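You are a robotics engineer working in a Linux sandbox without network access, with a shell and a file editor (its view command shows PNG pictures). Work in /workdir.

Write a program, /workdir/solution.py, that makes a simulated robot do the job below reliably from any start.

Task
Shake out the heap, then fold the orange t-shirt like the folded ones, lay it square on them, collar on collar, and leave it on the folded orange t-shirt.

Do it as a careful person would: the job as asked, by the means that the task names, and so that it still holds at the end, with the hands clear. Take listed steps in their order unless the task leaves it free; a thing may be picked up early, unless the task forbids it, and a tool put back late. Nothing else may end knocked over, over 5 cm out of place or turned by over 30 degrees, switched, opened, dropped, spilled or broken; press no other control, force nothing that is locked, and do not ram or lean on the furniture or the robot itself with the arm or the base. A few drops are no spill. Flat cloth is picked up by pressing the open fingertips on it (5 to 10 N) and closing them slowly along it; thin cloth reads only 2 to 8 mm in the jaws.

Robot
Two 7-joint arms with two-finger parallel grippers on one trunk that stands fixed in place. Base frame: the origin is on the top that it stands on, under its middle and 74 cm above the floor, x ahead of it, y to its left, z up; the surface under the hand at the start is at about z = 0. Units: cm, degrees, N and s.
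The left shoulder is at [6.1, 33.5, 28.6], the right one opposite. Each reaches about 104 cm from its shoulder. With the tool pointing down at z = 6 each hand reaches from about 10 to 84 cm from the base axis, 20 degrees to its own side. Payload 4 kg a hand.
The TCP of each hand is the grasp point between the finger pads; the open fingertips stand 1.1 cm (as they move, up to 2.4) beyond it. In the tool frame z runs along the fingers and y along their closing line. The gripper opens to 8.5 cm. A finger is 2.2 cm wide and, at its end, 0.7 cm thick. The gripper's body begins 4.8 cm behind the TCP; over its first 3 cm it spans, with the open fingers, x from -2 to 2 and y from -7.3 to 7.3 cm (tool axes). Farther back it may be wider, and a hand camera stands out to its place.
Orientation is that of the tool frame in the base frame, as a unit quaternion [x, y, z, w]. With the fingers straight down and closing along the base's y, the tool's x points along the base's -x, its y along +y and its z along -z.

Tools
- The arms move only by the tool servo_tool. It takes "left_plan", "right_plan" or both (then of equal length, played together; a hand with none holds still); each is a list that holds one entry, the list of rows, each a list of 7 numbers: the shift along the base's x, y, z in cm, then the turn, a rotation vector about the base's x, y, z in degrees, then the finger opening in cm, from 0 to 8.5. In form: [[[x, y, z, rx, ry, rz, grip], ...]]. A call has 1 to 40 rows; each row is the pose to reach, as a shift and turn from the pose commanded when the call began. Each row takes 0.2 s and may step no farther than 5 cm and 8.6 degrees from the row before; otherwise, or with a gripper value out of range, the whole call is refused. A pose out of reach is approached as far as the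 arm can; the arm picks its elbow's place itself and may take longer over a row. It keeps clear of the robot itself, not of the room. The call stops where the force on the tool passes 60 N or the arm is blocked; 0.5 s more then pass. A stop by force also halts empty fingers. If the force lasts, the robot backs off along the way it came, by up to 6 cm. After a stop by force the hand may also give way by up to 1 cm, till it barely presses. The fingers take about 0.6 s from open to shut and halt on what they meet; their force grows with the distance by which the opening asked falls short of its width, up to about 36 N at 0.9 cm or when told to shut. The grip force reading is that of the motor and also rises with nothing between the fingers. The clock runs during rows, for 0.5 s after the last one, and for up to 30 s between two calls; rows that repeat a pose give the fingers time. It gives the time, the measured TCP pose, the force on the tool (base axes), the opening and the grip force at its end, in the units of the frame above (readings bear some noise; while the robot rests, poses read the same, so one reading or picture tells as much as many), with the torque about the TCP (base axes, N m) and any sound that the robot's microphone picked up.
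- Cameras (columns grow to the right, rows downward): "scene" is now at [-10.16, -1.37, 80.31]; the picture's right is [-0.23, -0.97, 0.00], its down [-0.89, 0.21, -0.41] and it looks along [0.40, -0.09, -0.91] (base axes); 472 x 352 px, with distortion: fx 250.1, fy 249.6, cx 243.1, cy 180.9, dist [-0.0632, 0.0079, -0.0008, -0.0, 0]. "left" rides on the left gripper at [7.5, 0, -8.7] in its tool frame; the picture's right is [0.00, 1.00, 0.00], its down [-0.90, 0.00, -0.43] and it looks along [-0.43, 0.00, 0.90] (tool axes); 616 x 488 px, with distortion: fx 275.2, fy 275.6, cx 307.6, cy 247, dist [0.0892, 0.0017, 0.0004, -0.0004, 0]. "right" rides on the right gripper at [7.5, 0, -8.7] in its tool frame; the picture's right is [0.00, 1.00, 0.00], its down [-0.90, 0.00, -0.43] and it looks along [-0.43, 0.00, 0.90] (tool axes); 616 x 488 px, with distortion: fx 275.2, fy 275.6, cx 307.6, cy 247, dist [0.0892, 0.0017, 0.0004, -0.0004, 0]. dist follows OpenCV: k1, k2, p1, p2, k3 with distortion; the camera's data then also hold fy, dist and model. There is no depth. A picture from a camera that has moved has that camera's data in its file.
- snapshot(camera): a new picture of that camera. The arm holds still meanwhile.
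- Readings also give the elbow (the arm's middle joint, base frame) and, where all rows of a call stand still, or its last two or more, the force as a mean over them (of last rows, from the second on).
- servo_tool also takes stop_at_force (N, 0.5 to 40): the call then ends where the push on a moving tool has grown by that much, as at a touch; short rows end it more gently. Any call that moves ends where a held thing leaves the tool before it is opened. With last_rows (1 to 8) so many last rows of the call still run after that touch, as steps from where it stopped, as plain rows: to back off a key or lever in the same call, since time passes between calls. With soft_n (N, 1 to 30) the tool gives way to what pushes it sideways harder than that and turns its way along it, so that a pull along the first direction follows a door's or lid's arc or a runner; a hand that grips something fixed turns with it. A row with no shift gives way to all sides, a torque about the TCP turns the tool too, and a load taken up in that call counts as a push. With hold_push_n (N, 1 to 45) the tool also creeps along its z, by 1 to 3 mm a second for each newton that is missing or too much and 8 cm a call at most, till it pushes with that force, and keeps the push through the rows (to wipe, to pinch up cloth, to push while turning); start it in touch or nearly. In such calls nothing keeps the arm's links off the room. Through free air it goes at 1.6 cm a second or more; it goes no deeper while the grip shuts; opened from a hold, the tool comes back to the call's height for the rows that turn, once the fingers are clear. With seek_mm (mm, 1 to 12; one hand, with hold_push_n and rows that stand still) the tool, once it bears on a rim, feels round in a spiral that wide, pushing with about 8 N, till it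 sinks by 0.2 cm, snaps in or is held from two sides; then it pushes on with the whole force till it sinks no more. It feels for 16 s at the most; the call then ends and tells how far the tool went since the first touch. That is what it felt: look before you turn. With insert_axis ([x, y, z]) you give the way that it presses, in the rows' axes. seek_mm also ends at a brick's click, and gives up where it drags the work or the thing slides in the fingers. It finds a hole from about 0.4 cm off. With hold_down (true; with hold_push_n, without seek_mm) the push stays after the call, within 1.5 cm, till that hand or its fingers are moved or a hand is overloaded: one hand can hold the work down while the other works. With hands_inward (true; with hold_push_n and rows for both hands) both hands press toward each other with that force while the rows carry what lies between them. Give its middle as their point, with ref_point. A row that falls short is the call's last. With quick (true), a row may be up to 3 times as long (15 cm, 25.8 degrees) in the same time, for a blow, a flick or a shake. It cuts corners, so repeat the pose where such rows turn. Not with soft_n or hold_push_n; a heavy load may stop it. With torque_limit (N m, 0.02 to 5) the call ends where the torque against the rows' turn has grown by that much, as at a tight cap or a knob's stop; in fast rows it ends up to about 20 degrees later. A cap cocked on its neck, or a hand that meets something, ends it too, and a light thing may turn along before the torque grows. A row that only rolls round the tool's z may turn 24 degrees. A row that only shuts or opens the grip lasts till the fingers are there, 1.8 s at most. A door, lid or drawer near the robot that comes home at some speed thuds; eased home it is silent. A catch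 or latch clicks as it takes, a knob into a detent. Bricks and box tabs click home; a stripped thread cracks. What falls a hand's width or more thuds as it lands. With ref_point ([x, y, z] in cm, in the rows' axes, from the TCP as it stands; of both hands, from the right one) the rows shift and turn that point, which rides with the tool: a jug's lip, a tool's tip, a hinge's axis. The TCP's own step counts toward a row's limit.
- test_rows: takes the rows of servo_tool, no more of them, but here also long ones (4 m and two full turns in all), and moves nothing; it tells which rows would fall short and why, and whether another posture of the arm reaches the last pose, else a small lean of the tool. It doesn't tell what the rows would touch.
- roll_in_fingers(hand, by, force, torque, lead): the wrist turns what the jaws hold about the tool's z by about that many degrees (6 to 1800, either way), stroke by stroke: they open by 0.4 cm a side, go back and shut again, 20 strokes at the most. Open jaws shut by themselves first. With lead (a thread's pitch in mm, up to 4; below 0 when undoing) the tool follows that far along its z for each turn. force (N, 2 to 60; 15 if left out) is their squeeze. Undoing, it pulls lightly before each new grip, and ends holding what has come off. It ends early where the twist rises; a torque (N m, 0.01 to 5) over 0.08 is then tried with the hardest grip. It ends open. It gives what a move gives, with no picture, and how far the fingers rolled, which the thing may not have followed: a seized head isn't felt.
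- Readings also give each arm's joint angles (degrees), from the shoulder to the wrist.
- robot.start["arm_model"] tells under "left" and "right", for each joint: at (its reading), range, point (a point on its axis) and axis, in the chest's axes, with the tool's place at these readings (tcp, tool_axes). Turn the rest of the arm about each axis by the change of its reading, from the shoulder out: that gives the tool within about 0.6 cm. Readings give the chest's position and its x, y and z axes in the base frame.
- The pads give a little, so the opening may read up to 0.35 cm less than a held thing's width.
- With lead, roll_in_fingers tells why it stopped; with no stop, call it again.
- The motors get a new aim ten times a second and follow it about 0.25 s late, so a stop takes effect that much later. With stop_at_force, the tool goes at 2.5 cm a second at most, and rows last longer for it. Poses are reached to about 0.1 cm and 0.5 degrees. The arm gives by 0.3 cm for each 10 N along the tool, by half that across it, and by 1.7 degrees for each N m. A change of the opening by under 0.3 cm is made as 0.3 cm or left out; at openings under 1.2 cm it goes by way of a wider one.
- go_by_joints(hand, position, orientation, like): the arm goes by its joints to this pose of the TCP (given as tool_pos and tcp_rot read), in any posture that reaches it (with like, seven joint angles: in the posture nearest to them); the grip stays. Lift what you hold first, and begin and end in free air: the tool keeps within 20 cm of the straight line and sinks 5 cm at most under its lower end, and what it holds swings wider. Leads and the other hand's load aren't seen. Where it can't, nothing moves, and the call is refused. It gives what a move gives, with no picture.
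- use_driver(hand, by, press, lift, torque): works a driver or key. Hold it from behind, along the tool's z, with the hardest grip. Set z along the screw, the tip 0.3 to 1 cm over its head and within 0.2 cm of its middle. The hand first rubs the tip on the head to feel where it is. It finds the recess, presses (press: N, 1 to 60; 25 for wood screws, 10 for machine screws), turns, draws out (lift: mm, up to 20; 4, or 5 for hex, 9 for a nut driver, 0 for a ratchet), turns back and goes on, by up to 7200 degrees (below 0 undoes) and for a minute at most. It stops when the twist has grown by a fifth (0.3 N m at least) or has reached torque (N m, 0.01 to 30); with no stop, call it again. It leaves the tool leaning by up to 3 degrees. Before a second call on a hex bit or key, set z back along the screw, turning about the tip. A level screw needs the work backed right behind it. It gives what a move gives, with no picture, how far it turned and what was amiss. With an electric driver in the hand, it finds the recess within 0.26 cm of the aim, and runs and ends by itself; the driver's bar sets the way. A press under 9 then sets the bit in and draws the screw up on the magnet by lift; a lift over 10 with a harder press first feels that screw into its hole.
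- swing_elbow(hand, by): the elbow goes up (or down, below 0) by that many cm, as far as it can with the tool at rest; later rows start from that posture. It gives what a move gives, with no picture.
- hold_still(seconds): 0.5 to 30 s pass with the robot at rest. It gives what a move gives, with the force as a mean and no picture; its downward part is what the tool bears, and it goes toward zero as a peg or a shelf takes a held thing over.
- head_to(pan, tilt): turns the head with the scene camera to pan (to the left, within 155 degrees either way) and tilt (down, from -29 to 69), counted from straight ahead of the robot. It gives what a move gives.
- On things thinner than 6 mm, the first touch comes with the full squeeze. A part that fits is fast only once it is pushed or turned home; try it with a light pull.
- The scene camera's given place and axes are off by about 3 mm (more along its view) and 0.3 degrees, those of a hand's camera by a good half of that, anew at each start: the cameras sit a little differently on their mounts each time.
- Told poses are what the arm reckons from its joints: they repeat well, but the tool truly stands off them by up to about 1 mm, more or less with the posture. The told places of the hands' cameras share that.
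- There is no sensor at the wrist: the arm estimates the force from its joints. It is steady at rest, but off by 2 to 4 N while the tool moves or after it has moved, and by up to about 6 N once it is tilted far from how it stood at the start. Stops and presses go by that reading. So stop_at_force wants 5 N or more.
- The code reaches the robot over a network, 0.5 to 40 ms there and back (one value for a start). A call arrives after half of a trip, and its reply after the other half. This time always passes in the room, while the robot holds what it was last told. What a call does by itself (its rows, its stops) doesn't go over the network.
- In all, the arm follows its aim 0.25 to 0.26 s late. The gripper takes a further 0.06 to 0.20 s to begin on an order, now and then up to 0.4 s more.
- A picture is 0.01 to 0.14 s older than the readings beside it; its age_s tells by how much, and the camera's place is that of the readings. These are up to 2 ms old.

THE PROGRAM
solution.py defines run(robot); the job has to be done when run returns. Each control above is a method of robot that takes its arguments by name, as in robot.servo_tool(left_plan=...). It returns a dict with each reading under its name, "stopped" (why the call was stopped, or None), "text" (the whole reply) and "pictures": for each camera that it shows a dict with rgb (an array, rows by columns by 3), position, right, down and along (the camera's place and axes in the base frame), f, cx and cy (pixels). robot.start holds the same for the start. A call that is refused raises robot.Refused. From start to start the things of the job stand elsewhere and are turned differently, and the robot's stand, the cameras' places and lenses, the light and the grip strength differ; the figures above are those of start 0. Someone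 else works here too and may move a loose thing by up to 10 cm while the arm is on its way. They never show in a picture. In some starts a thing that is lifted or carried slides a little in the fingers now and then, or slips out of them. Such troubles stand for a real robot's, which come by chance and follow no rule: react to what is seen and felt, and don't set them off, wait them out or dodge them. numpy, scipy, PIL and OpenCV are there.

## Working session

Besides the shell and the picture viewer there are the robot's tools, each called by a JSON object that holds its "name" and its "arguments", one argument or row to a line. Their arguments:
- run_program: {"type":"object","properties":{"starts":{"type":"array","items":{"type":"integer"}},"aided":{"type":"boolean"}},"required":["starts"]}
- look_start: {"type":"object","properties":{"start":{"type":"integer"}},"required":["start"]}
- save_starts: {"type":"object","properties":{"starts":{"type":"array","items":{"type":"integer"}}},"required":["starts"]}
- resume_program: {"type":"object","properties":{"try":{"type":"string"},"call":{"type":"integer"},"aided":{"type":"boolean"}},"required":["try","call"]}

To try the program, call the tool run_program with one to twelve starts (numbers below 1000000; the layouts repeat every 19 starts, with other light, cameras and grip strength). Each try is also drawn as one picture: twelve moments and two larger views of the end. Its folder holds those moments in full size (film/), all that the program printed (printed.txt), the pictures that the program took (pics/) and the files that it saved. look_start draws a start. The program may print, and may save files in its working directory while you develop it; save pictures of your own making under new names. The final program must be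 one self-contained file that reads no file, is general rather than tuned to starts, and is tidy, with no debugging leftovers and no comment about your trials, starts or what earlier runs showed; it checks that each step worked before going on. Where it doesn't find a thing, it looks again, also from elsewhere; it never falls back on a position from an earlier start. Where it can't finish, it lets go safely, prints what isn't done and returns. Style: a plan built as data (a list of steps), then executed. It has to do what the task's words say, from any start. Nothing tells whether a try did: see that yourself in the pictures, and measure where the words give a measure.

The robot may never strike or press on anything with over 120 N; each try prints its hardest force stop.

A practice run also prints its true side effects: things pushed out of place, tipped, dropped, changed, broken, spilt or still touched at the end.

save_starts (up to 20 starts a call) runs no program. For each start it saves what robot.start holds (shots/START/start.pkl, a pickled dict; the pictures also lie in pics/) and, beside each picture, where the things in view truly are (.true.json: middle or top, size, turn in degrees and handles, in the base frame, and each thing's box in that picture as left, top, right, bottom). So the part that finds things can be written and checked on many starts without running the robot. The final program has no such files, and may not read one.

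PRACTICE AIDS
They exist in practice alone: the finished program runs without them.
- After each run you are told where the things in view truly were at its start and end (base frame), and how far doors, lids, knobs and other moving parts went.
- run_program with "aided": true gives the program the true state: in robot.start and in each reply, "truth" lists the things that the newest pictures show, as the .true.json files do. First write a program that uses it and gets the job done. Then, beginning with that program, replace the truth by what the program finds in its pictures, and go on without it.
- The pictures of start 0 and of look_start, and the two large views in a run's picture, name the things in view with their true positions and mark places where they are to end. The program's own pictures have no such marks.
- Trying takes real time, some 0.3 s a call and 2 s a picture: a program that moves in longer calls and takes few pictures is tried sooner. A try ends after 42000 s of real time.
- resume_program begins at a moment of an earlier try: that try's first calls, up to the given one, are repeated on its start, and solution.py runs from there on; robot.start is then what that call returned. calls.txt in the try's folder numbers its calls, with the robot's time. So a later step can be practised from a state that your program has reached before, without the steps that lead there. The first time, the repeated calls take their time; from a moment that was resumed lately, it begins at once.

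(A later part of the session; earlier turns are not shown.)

View /tmp/go4_1/sheet.png

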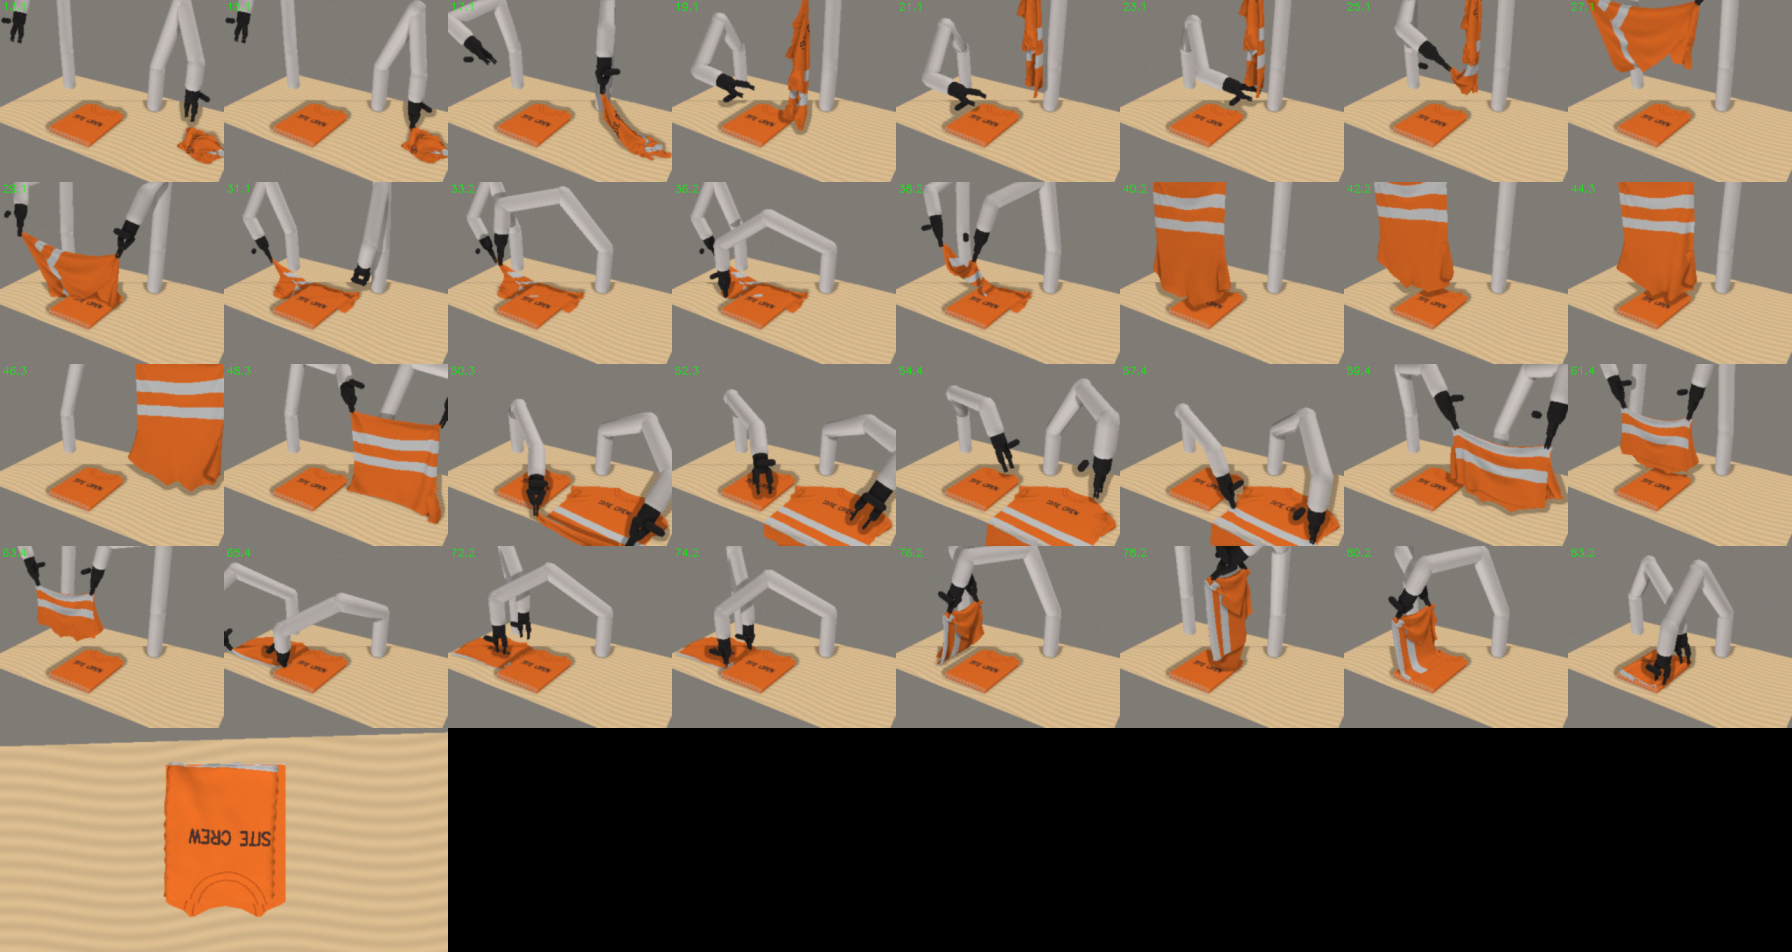

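```bash
cd /workdir; wc -l dev/*.py; ls runs
```

```text
    73 dev/base.py
    88 dev/base2.py
    30 dev/cam.py
   150 dev/cloth.py
    31 dev/e1.py
    44 dev/fake.py
    11 dev/go.py
   173 dev/jit.py
    21 dev/kin.py
    19 dev/l1.py
    32 dev/l2.py
    24 dev/l3.py
    13 dev/mont.py
   273 dev/sim.py
   802 dev/sol.py
    40 dev/t1.py
    61 dev/x1.py
  1885 total
002_start1
003_start0
004_start0
004_start3
004_start5
004_start8
005_start3
006_start3
007_start3
```

```bash
cd /workdir; sed -n 1,520p dev/sol.py
```

```text
"""Shake out a heaped t-shirt, fold it like those on the pile and lay it square on them.

The shirt is brought into both hands by its hem corners, shaken and laid open, front up. It is then
lifted by its middle and laid down doubled, and at last lifted along one side and laid on the pile
in an S, which turns both sides under. Lengths are in cm.
"""
import time  #D
from collections import namedtuple

import cv2
import numpy as np
from scipy.spatial.transform import Rotation

HANDS = ("left", "right")
SIDE = {"left": 1, "right": -1}
OTHER = {"left": "right", "right": "left"}
AHEAD, LEFT, UP = np.eye(3)
HAND_LENGTH = 31.0                       # from the wrist to the TCP
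WRIST_REACH = (29.0, 68.0)               # from the shoulder, with a margin
HAND_CAMERA = np.array([7.5, 0.0, -8.7])
PINCH_GAP = 4.5
EMPTY_GAP = 0.1

# The shirt's pattern: u toward its left sleeve, v toward its collar, from the middle of the print.
HALF_OUTLINE = [(0, 16.3), (4, 17), (8, 19), (9.6, 17.4), (21.7, 12.5), (36.9, 2.9), (30.1, -10.1),
                (25, -9.3), (24, -17), (24, -47)]
STRIPES = [(-22, -17), (-33.5, -28)]
PRINT_SIZE = (10.3, 2.3)                 # half its width and height
HEM_CORNER = np.array([24.0, -47.0])
COLLAR_TIP = np.array([8.0, 19.0])
SIDE_FOLD = 13.75
CROSS_FOLD = -17.3
PILE_HEIGHT = 3.7
PATTERN_CORNER = np.array([-60.0, -70.0])
PATTERN_SCALE = 4                        # pixels per cm
BARE, CLOTH, STRIPE, PRINT = range(4)

MAX_ROUNDS = 5
EXP = True  #D

Pose = namedtuple("Pose", "point rot grip", defaults=(None, None, None))


class Setback(Exception):
    """A step did not work; the shirt has to be taken up afresh."""


def note(*a):  #D
    print(*[np.round(x, 2).tolist() if isinstance(x, (np.ndarray, float)) else x for x in a], flush=True)  #D


def unit(vector):
    return np.asarray(vector, float) / np.linalg.norm(vector)


def level(vector):
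    return np.asarray(vector, float) * (1, 1, 0)


def turned(vector, degrees):
    return Rotation.from_euler("z", degrees, degrees=True).apply(vector)


class Frame(namedtuple("Frame", "origin u v")):
    """A plane in the room, with the axes of the shirt's pattern."""

    def at(self, u, v, up=0.0):
        return self.origin + np.multiply.outer(u, self.u) + np.multiply.outer(v, self.v) + up * UP

    def grid(self, us, vs):
        return self.at(*np.meshgrid(us, vs))

    def place_of(self, point):
        return np.stack([(point - self.origin) @ self.u, (point - self.origin) @ self.v], -1)


# ---------------------------------------------------------------- seeing

def draw_pattern(half_width=99.0, bottom=-99.0):
    """The flat shirt as a map of BARE, CLOTH, STRIPE and PRINT, cut off at the given folds."""
    outline = np.array(HALF_OUTLINE + [(-u, v) for u, v in HALF_OUTLINE[:0:-1]])
    image = np.zeros((110 * PATTERN_SCALE, 120 * PATTERN_SCALE), np.uint8)
    cv2.fillPoly(image, [np.round((outline - PATTERN_CORNER) * PATTERN_SCALE).astype(np.int32)], CLOTH)
    v, u = np.indices(image.shape) / PATTERN_SCALE + PATTERN_CORNER[::-1, None, None]
    for low, high in STRIPES:
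        image[(v > low) & (v < high) & (image > 0)] = STRIPE
    image[(abs(u) < PRINT_SIZE[0]) & (abs(v) < PRINT_SIZE[1])] = PRINT
    image[(abs(u) > half_width) | (v < bottom)] = BARE
    return image


OPEN = draw_pattern()
DOUBLED = draw_pattern(bottom=CROSS_FOLD)
FOLDED = draw_pattern(SIDE_FOLD, CROSS_FOLD)


def pattern_at(pattern, places):
    index = np.round((places - PATTERN_CORNER) * PATTERN_SCALE).astype(int)
    return pattern[index[..., 1].clip(0, pattern.shape[0] - 1), index[..., 0].clip(0, pattern.shape[1] - 1)]


def colours(picture, points):
    """What the picture shows at a 2-D array of points in the room; black outside its view."""
    ray = points - picture["position"]
    depth = np.maximum(ray @ picture["along"], 1e-3)
    x, y = ray @ picture["right"] / depth, ray @ picture["down"] / depth
    k1, k2, p1, p2, k3 = picture["dist"]
    r = np.minimum(x * x + y * y, 3)
    gain = 1 + r * (k1 + r * (k2 + r * k3))
    column = (x * gain + 2 * p1 * x * y + p2 * (r + 2 * x * x)) * picture["f"] + picture["cx"]
    row = (y * gain + 2 * p2 * x * y + p1 * (r + 2 * y * y)) * picture["fy"] + picture["cy"]
    column[r >= 3] = -9
    return cv2.remap(picture["rgb"], column.astype(np.float32), row.astype(np.float32),
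                     cv2.INTER_LINEAR).astype(np.float32)


def is_orange(rgb):
    red, green, blue = np.moveaxis(rgb + 4, -1, 0)
    return (red > 1.42 * green) & (green > 1.3 * blue) & (red > 60)


def evidence(rgb):
    """1 where orange cloth shows, -1 where something else does, 0 where it is dark or out of view."""
    return np.where(is_orange(rgb), 1, np.where(rgb[..., 0] > 85, -1, 0)).astype(np.float32)


def over_pile(pile, points, margin):
    u, v = np.moveaxis(pile.place_of(points), -1, 0)
    return (abs(u) < SIDE_FOLD + margin) & (v > CROSS_FOLD - margin) & (v < COLLAR_TIP[1] + margin)


def before_pile(pile, picture, points, margin=2.5):
    """Which of the points have the pile behind them, as the picture's camera sees them."""
    ray = points - picture["position"]
    reach = (PILE_HEIGHT / 2 - picture["position"][2]) / np.minimum(ray[..., 2], -1e-3)
    return over_pile(pile, picture["position"] + ray * reach[..., None], margin)


def match(picture, pattern, guess, centre, half, slack, turns, pile=None, scale=2):
    """Shift and turn a level frame till the window centre +- half of the pattern fits the picture.

    Gives the frame and the share of the window that agrees less the share that does not.
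    """
    us, vs = (np.arange(-size * scale, size * scale + 1) / scale for size in half)
    kinds = pattern_at(pattern, np.stack(np.meshgrid(us, vs), -1) + centre)
    wanted = np.choose(kinds, [-1, 1, -1, 0]).astype(np.float32)
    us, vs = (np.arange(-(size + slack) * scale, (size + slack) * scale + 1) / scale for size in half)
    best = (guess, -1.0)
    for degrees in turns:
        window = Frame(guess.at(*centre), turned(guess.u, degrees), turned(guess.v, degrees))
        points = window.grid(us, vs)
        seen = evidence(colours(picture, points))
        if pile is not None:
            seen[before_pile(pile, picture, points, 1.5) & (seen > 0)] = 0
        fits = cv2.GaussianBlur(cv2.matchTemplate(seen, wanted, cv2.TM_CCORR), (3, 3), 0) / abs(wanted).sum()
        _, score, _, spot = cv2.minMaxLoc(fits)
        if score > best[1]:
            best = (window._replace(origin=window.at(*(np.array(spot) / scale - slack - centre))), score)
    return best


def match_pile(picture, guess, slack, turn):
    centre, half = np.array([0.0, 1.0]), (18, 22)
    rough, _ = match(picture, FOLDED, guess, centre, half, slack, range(-turn, turn + 1, 5), scale=1)
    return match(picture, FOLDED, rough, centre, half, 2, np.arange(-3.5, 3.6, 0.7), scale=4)


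def loose_cloth(picture, pile, centre, half, scale):
    """The largest stretch of orange beside the pile: its mask, and the table point of each pixel."""
    xs, ys = (np.arange(-size, size, 1 / scale) for size in half)
    points = Frame(level(centre) + 0.5 * UP, AHEAD, LEFT).grid(xs, ys)
    mask = is_orange(colours(picture, points)) & ~before_pile(pile, picture, points)
    mask = cv2.morphologyEx(mask.astype(np.uint8), cv2.MORPH_OPEN, np.ones((scale, scale), np.uint8))
    _, parts = cv2.connectedComponents(cv2.dilate(mask, np.ones((7 * scale, 7 * scale), np.uint8)))
    sizes = np.bincount(parts[mask > 0], minlength=2)
    return mask * (parts == max(1, sizes.argmax())), points


def outer_corner(mask, points, scale, outward, sharpness, inset):
    """A point just inside the corner of the mask that stands out most in the given direction."""
    outlines, _ = cv2.findContours(mask.astype(np.uint8), cv2.RETR_EXTERNAL, cv2.CHAIN_APPROX_NONE)
    inside = points[cv2.distanceTransform(mask.astype(np.uint8), cv2.DIST_L2, 5) > inset * scale]
    if not len(inside):
        return None
    corners, merits = [], []
    for outline in outlines:
        if cv2.contourArea(outline) > 12 * scale ** 2:
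            rim = points[outline[:, 0, 1], outline[:, 0, 0]]
            bend = (np.roll(rim, 3 * scale, 0) + np.roll(rim, -3 * scale, 0)) / 2 - rim
            merit = rim @ outward + sharpness * np.linalg.norm(bend, axis=1)
            corners.append(rim[merit.argmax()])
            merits.append(merit.max())
    if not corners:
        return None
    return level(inside[np.linalg.norm(inside - corners[np.argmax(merits)], axis=1).argmin()])


def hanging_tip(pictures, top):
    """The lowest tip of what hangs from top: where the outlines in all the pictures meet."""
    offsets = np.arange(-14.0, 14.1, 0.8)
    x, y = (a.ravel() for a in np.meshgrid(offsets, offsets))
    heights = np.arange(9.0, top[2] - 20, 0.7)
    points = level(top) + np.stack(np.broadcast_arrays(x, y, heights[:, None]), -1)
    votes = np.array([evidence(colours(picture, points)) for picture in pictures])
    solid = (votes.min(0) >= 0) & (votes.sum(0) >= 2)
    runs = np.flatnonzero(np.convolve(solid.sum(1) >= 2, np.ones(8), "valid") == 8)
    if not len(runs):
        return None
    near_tip = slice(runs[0] + 1, runs[0] + 4)
    return level(points[near_tip][solid[near_tip]].mean(0)) + UP * heights[runs[0]]


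def sharpened_tip(picture, tip):
    """The same tip, with its height and its place across the view taken from one close picture."""
    across = unit(np.cross(tip - picture["position"], UP))
    points = Frame(tip, across, UP).grid(np.arange(-5, 5, 0.15), np.arange(-4, 5, 0.15))
    mask = cv2.morphologyEx(is_orange(colours(picture, points)).astype(np.uint8), cv2.MORPH_OPEN, np.ones((3, 3)))
    _, parts = cv2.connectedComponents(mask)
    hanging = points[np.isin(parts, parts[-1][mask[-1] > 0])]
    if not len(hanging):
        return tip
    lowest = hanging[:, 2].min()
    return level(hanging[hanging[:, 2] < lowest + 1.5].mean(0)) + UP * lowest


def flap_places(ends, span, side, along, depth):
    """The pattern's places on one of the two flaps that hang from the line between the held ends."""
    line = (ends[1] - ends[0]) / span
    down = side * unit([-line[1], line[0]])
    return ends[0] + along[..., None] * line + depth[..., None] * down


def hanging_look(ends, span, side, along, depth):
    """What shows of a shirt so held, with the given side's flap in front; and where that flap is."""
    near, far = (pattern_at(OPEN, flap_places(ends, span, k, along, depth)) for k in (side, -side))
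    return np.where(near != BARE, near, far), near != BARE


def read_hold(picture, pile, left, right):
    """Which places of the pattern the two hands hold, and how well that explains the picture."""
    span = np.linalg.norm(right - left)
    plane = Frame(left, unit(right - left), -UP)
    along, depth = np.meshgrid(np.arange(-14, span + 14, 1.25), np.arange(0, 70, 1.25))
    points = plane.at(along, depth)
    seen = is_orange(colours(picture, points))
    counts = ~(before_pile(pile, picture, points) & seen)
    along, depth, seen = along[counts], depth[counts], seen[counts]

    def merit(ends, side):
        kinds, _ = hanging_look(ends, span, side, along, depth)
        drawn = (kinds == CLOTH) | (kinds == PRINT)
        slack = np.linalg.norm(ends[1] - ends[0]) - span - 2
        return (drawn & seen).sum() / max(1, (drawn | seen).sum()) - 0.0006 * slack ** 2

    def refined(score, ends, side):
        for step in (3, 1.5, 0.75):
            for _ in range(5):
                tries = [ends + step * way.reshape(2, 2) for way in np.vstack([np.eye(4), -np.eye(4)])]
                scores = [merit(other, side) for other in tries]
                if max(scores) <= score:
                    break
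                score, ends = max(scores), tries[np.argmax(scores)]
        return score, ends, side

    marks = [(22.5, -45.5), (12, -45.5), (34, 2), (30, -8), (20, 11), (7.5, 17), (0, 15), (22, -25)]
    pairs = [np.array([a, b], float) for a in marks for b in marks + [(-u, v) for u, v in marks if u]]
    seeds = [(merit(ends, side), ends, side) for ends in pairs for side in (1, -1)
             if -8 < np.linalg.norm(ends[1] - ends[0]) - span < 14]
    if not seeds:
        return None, 0.0
    seeds.sort(key=lambda seed: -seed[0])
    score, ends, side = max((refined(*seed) for seed in seeds[:6]), key=lambda fit: fit[0])

    # The outline cannot tell a hold from its mirror image; the print, on the front alone, can.
    along, depth = np.meshgrid(np.arange(-14, span + 14, 0.33), np.arange(0, 70, 0.33))
    kinds, in_front = hanging_look(ends, span, side, along, depth)
    patch = kinds == PRINT
    if patch.any():
        front_shows = (in_front[patch].mean() > 0.3) == (side < 0)
        around = cv2.dilate(patch.astype(np.uint8), np.ones((15, 15), np.uint8)) > 0
        ink = (lettering(colours(picture, plane.at(along, depth))) & around).sum() / patch.sum()
        note("ink", float(ink), "patch", patch.sum() / 9, "side", side, front_shows)  #D
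        if (ink > 0.1) != front_shows:
            ends = ends * (-1, 1)
    return dict(zip(HANDS, ends)), score


def lettering(rgb):
    """Thin marks that are darker and greyer than the orange cloth around them."""
    ground = cv2.morphologyEx(rgb[..., 0] - rgb[..., 2], cv2.MORPH_CLOSE, np.ones((7, 7), np.uint8))
    bright = cv2.morphologyEx(rgb[..., 0], cv2.MORPH_CLOSE, np.ones((7, 7), np.uint8))
    dimmed = rgb[..., 0] / (bright + 1)
    faded = (rgb[..., 0] - rgb[..., 2]) / (ground + 1)
    return (ground > 0.5 * bright) & (dimmed < 0.8) & (faded < 0.9 * dimmed)


# ---------------------------------------------------------------- moving

def fingertip(gap):
    """How far the fingertips stand beyond the TCP."""
    return float(np.interp(gap, [0, 2, 4, 6, 8.5], [2.4, 2.33, 2.14, 1.8, 1.1]))


def tool_rotation(jaws, fingers):
    jaws = unit(jaws - fingers * (jaws @ fingers))
    return Rotation.from_matrix(np.stack([np.cross(jaws, fingers), jaws, fingers], 1))


class Arms:
    """Moves both hands through lists of poses and watches what they hold."""

    def __init__(self, robot):
        self.robot = robot
        self.state = robot.start
        self.shoulder = {h: np.array([6.05, 33.5 * SIDE[h], 28.6]) for h in HANDS}
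        self.pose = {h: self.measured(h, 8.5) for h in HANDS}
        self.holding = set()
        self.t0 = time.time()  #D

    def measured(self, hand, grip):
        return Pose(np.array(self.state[hand + "_tool_pos"]), Rotation.from_quat(self.state[hand + "_tcp_rot"]), grip)

    def tip(self, hand):
        pose = self.pose[hand]
        return pose.point + pose.rot.apply([0, 0, 1.0])

    def push(self, hand):
        return self.state[hand + "_contact_force"][2]

    def picture(self, camera):
        reply = self.robot.snapshot(camera=camera)
        self.log("snap " + camera, reply, True)  #D
        picture = dict(reply["pictures"][camera])
        picture.update({key: np.array(picture[key]) for key in ("position", "right", "down", "along")})
        return picture

    def log(self, tag, s, short=False):  #D
        t = [t for t in s.get("truth") or [] if "work" in t["name"]]  #D
        print(f"[{time.time() - self.t0:.0f}s sim {s['time_s']}] {tag} {(s.get('stopped') or '')[:100]}", *([] if short else [f"\n   {h[0]} {np.round(s[h + '_tool_pos'], 1).tolist()} F{s[h + '_contact_force']} gap {s[h + '_finger_gap']} q{np.round(s[h + '_joint angles']).astype(int).tolist()}" for h in HANDS]), *([f"T {t[0]['own_corners']} {t[0]['neck']} {t[0].get('lies_open')}"] if t and short else []), flush=True)  #D

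    def aim(self, hand, point, fingers=-UP, camera=None, grip=None):
        """The pose at point whose fingers are as near to the given direction as the wrist allows."""
        line = point - self.shoulder[hand]
        far, fingers = np.linalg.norm(line), unit(fingers)
        least, most = (np.arccos(np.clip((far ** 2 + HAND_LENGTH ** 2 - reach ** 2) / (2 * far * HAND_LENGTH), -1, 1))
                       for reach in WRIST_REACH)
        angle = np.clip(np.arccos(fingers @ line / far), least, most)
        fingers = unit(line) * np.cos(angle) + unit(fingers - line * (fingers @ line) / far ** 2) * np.sin(angle)
        camera = line - HAND_LENGTH * fingers if camera is None else camera
        return Pose(point, tool_rotation(np.cross(camera, UP), fingers), grip)

    def flat_rotation(self, hand, point, camera):
        """A rotation with both fingertips level at point, the camera as near as may be to that side."""
        options = []
        for turn in range(-90, 91, 10):
            facing = turned(unit(level(camera)), turn)
            for lean in range(-44, 45, 4):
                fingers = facing * np.sin(np.radians(lean)) - UP * np.cos(np.radians(lean))
                reach = [np.linalg.norm(point + UP * z - HAND_LENGTH * fingers - self.shoulder[hand]) for z in (2, 10)]
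                strain = max(0, WRIST_REACH[0] - 1 - min(reach)) + max(0, max(reach) - WRIST_REACH[1] - 1)
                options.append((abs(turn) + 1.5 * abs(lean) + 100 * strain, facing, fingers))
        _, facing, fingers = min(options, key=lambda option: option[0])
        return tool_rotation(np.cross(facing, UP), fingers)

    def move(self, *ways, pace=4.8, turn=8.4):
        """Go through the ways, each a dict of Poses by hand; it may set its own "pace" or "rows"."""
        hands = [h for h in HANDS if any(h in way for way in ways)]
        rows = [{h: self.pose[h] for h in hands}]
        for way in ways:
            old = rows[-1]
            new = {h: Pose(*(a if b is None else b for a, b in zip(old[h], way.get(h, Pose())))) for h in hands}
            spin = {h: (new[h].rot * old[h].rot.inv()).as_rotvec() for h in hands}
            count = int(np.ceil(max([way.get("rows", 1)]
                                    + [np.linalg.norm(new[h].point - old[h].point) / way.get("pace", pace) for h in hands]
                                    + [np.degrees(np.linalg.norm(spin[h])) / turn for h in hands])))
            rows += [{h: Pose(old[h].point + (new[h].point - old[h].point) * share,
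                              Rotation.from_rotvec(spin[h] * share) * old[h].rot, new[h].grip) for h in hands}
                     for share in np.arange(1, count + 1) / count]
        for first in range(1, len(rows), 40):
            self.play(rows[first:first + 40], quick=pace > 4.8 or turn > 8.4)

    def play(self, rows, quick):
        plans = {h + "_plan": [[[*map(float, row[h].point - self.pose[h].point),
                                 *map(float, (row[h].rot * self.pose[h].rot.inv()).as_rotvec(degrees=True)),
                                 float(row[h].grip)] for row in rows]] for h in rows[0]}
        t = self.robot.test_rows(**plans)["text"]  #D
        if "short" in t: print("TEST", t[:400])  #D
        self.state = self.robot.servo_tool(quick=quick, **plans)
        self.log(f"{len(rows)} rows", self.state)  #D
        miss = 0.0
        for hand, goal in rows[-1].items():
            reached = self.measured(hand, goal.grip)
            off = np.linalg.norm(reached.point - goal.point)
            there = off < 1 and (reached.rot * goal.rot.inv()).magnitude() < 0.06 and not self.state["stopped"]
            self.pose[hand] = goal if there else reached
            miss = max(miss, off)
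            if goal.grip > 1:
                self.holding.discard(hand)
        lost = {h for h in self.holding if self.state[h + "_finger_gap"] < EMPTY_GAP}
        self.holding -= lost
        if lost:
            raise Setback("the shirt slipped out of the fingers")
        if self.state["stopped"] or miss > 4:
            raise Setback(self.state["stopped"] or "a hand did not get to its place")

    def swift(self, *ways):
        self.move(*ways, pace=9, turn=15)

    def carry(self, *ways):
        self.move(*ways, pace=7, turn=12)

    def wait(self, seconds):
        self.state = self.robot.hold_still(seconds=seconds)

    def unwind(self):
        """Roll both wrists to the middle of their range."""
        rolls = {h: self.state[h + "_joint angles"][6] * SIDE[h] for h in HANDS}
        self.move(*[{h: Pose(rot=self.pose[h].rot * Rotation.from_euler("z", -rolls[h] * share, degrees=True))
                     for h in HANDS} for share in (0.5, 1)], turn=20)

    def overhead(self, hand, target, height):
        """The pose that puts this hand's camera over the target."""
        camera = unit(level(target - self.shoulder[hand]))
        point = level(target) + UP * (height - 9) - camera * 6
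        rot = self.aim(hand, point, 0.18 * camera - UP).rot
        return self.aim(hand, level(target) + UP * height - rot.apply(HAND_CAMERA), 0.18 * camera - UP, grip=8.5)

    def hover(self, hand, point, camera, height=20):
        """The pose over point from which the hand looks at it before it pinches there."""
        rot = self.flat_rotation(hand, point, camera)
        return self.aim(hand, point + UP * height, rot.apply(UP), np.cross(UP, rot.apply(LEFT)), PINCH_GAP)

    def pinch(self, spots):
        """Press the open fingertips on the cloth and close them along it; spots: point and camera side."""
        rots = {h: self.flat_rotation(h, *spots[h]) for h in spots}
        sunk = {h: 0.05 for h in spots}

        def touch(gap, up=0.0, **extra):
            return {**extra, **{h: Pose(spots[h][0] - rot.apply([0, 0, fingertip(gap)])
                                        + UP * (up - sunk[h] + abs(rot.apply(AHEAD)[2])), rot, gap)
                                for h, rot in rots.items()}}

        free = {h: self.push(h) for h in spots}
        self.swift(touch(PINCH_GAP, 7), touch(PINCH_GAP, 2, rows=1), touch(PINCH_GAP, pace=1.05))
        for _ in range(6):
            push = {h: self.push(h) - free[h] for h in spots}
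            note("push", push)  #D
            if all(2.5 < force < 14 for force in push.values()):
                break
            for hand, force in push.items():
                sunk[hand] += np.clip((8 - force) * 0.03, -1, 0.25)
            self.move(touch(PINCH_GAP))
        self.move(touch(3), touch(1.5), touch(0, 0.1))
        return self.took(*spots)

    def took(self, *hands):
        full = {h for h in hands if self.state[h + "_finger_gap"] > EMPTY_GAP}
        self.holding |= full
        return full == set(hands)

    def letting_go(self, hands, shift, gap=PINCH_GAP, start=None):
        """The ways that open these hands where they are and then draw them off the cloth."""
        start = start or self.pose
        return [{"rows": 3, **{h: Pose(grip=gap) for h in hands}},
                {"pace": 4.8, **{h: Pose(start[h].point + shift) for h in hands}}]


# ---------------------------------------------------------------- the job

class Job:
    """The steps of the job and what they hand on to each other."""

    def __init__(self, robot):
        self.arms = Arms(robot)
        self.pile = None                 # the frame of the pile's top shirt
        self.shirt = None                # the frame of the shirt while it lies spread
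        self.hold = None                 # the places of the pattern that the hands hold

    def beside_pile(self, x, offset):
        """The table point at this x that lies by offset to the left of the pile's middle line."""
        point = self.pile.at(offset, 0.0)
        return level(point + self.pile.v * (x - point[0]) / self.pile.v[0])

    def pair(self, x, y, z, span, lean=0.6, cameras=False, **extra):
        """Both hands side by side, span apart; with cameras, these face each other."""
        way = dict(extra)
        for hand, side in SIDE.items():
            point = np.array([x, y + side * span / 2, z], float)
            point[2] = max(z, 4.5 + PILE_HEIGHT * over_pile(self.pile, point, 5))
            way[hand] = self.arms.aim(hand, point, AHEAD * lean - LEFT * side * 0.35 - UP,
                                      -LEFT * side if cameras else None)
        return way

    def find_pile(self):
        arms = self.arms
        arms.unwind()
        arms.swift({h: arms.overhead(h, np.array([40, 52.0 * SIDE[h], 0]), 55) for h in HANDS})
        anywhere = Frame(np.array([42, 0, PILE_HEIGHT]), LEFT, -AHEAD)
        for pan in (0, -30, 30):
            arms.robot.head_to(pan=pan, tilt=58)
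            pile, score = match_pile(arms.picture("scene"), anywhere, 55, 30)
            note("pile", pile.origin, float(np.degrees(np.arctan2(-pile.u[0], pile.u[1]))), score)  #D
            if score > 0.75:
                break
        else:
            raise Setback("the pile is not in sight")
        hand = "left" if pile.origin[1] > 30 else "right"
        arms.swift({hand: arms.overhead(hand, pile.at(0.0, 1.0), 58)})
        closer, score = match_pile(arms.picture(hand), pile, 12, 10)
        note("pile", closer.origin, float(np.degrees(np.arctan2(-closer.u[0], closer.u[1]))), score)  #D
        self.pile = closer if score > 0.75 else pile
        arms.robot.head_to(pan=8, tilt=41)

    def find_shirt(self):
        """The middle of the shirt where it lies beside the pile, or None."""
        best, most = None, 60
        for camera in (*HANDS, "scene"):
            mask, points = loose_cloth(self.arms.picture(camera), self.pile, np.array([35.0, 0, 0]), (42, 110), 1)
            if mask.sum() > most:
                best, most = level(points[mask > 0].mean(0)), mask.sum()
```

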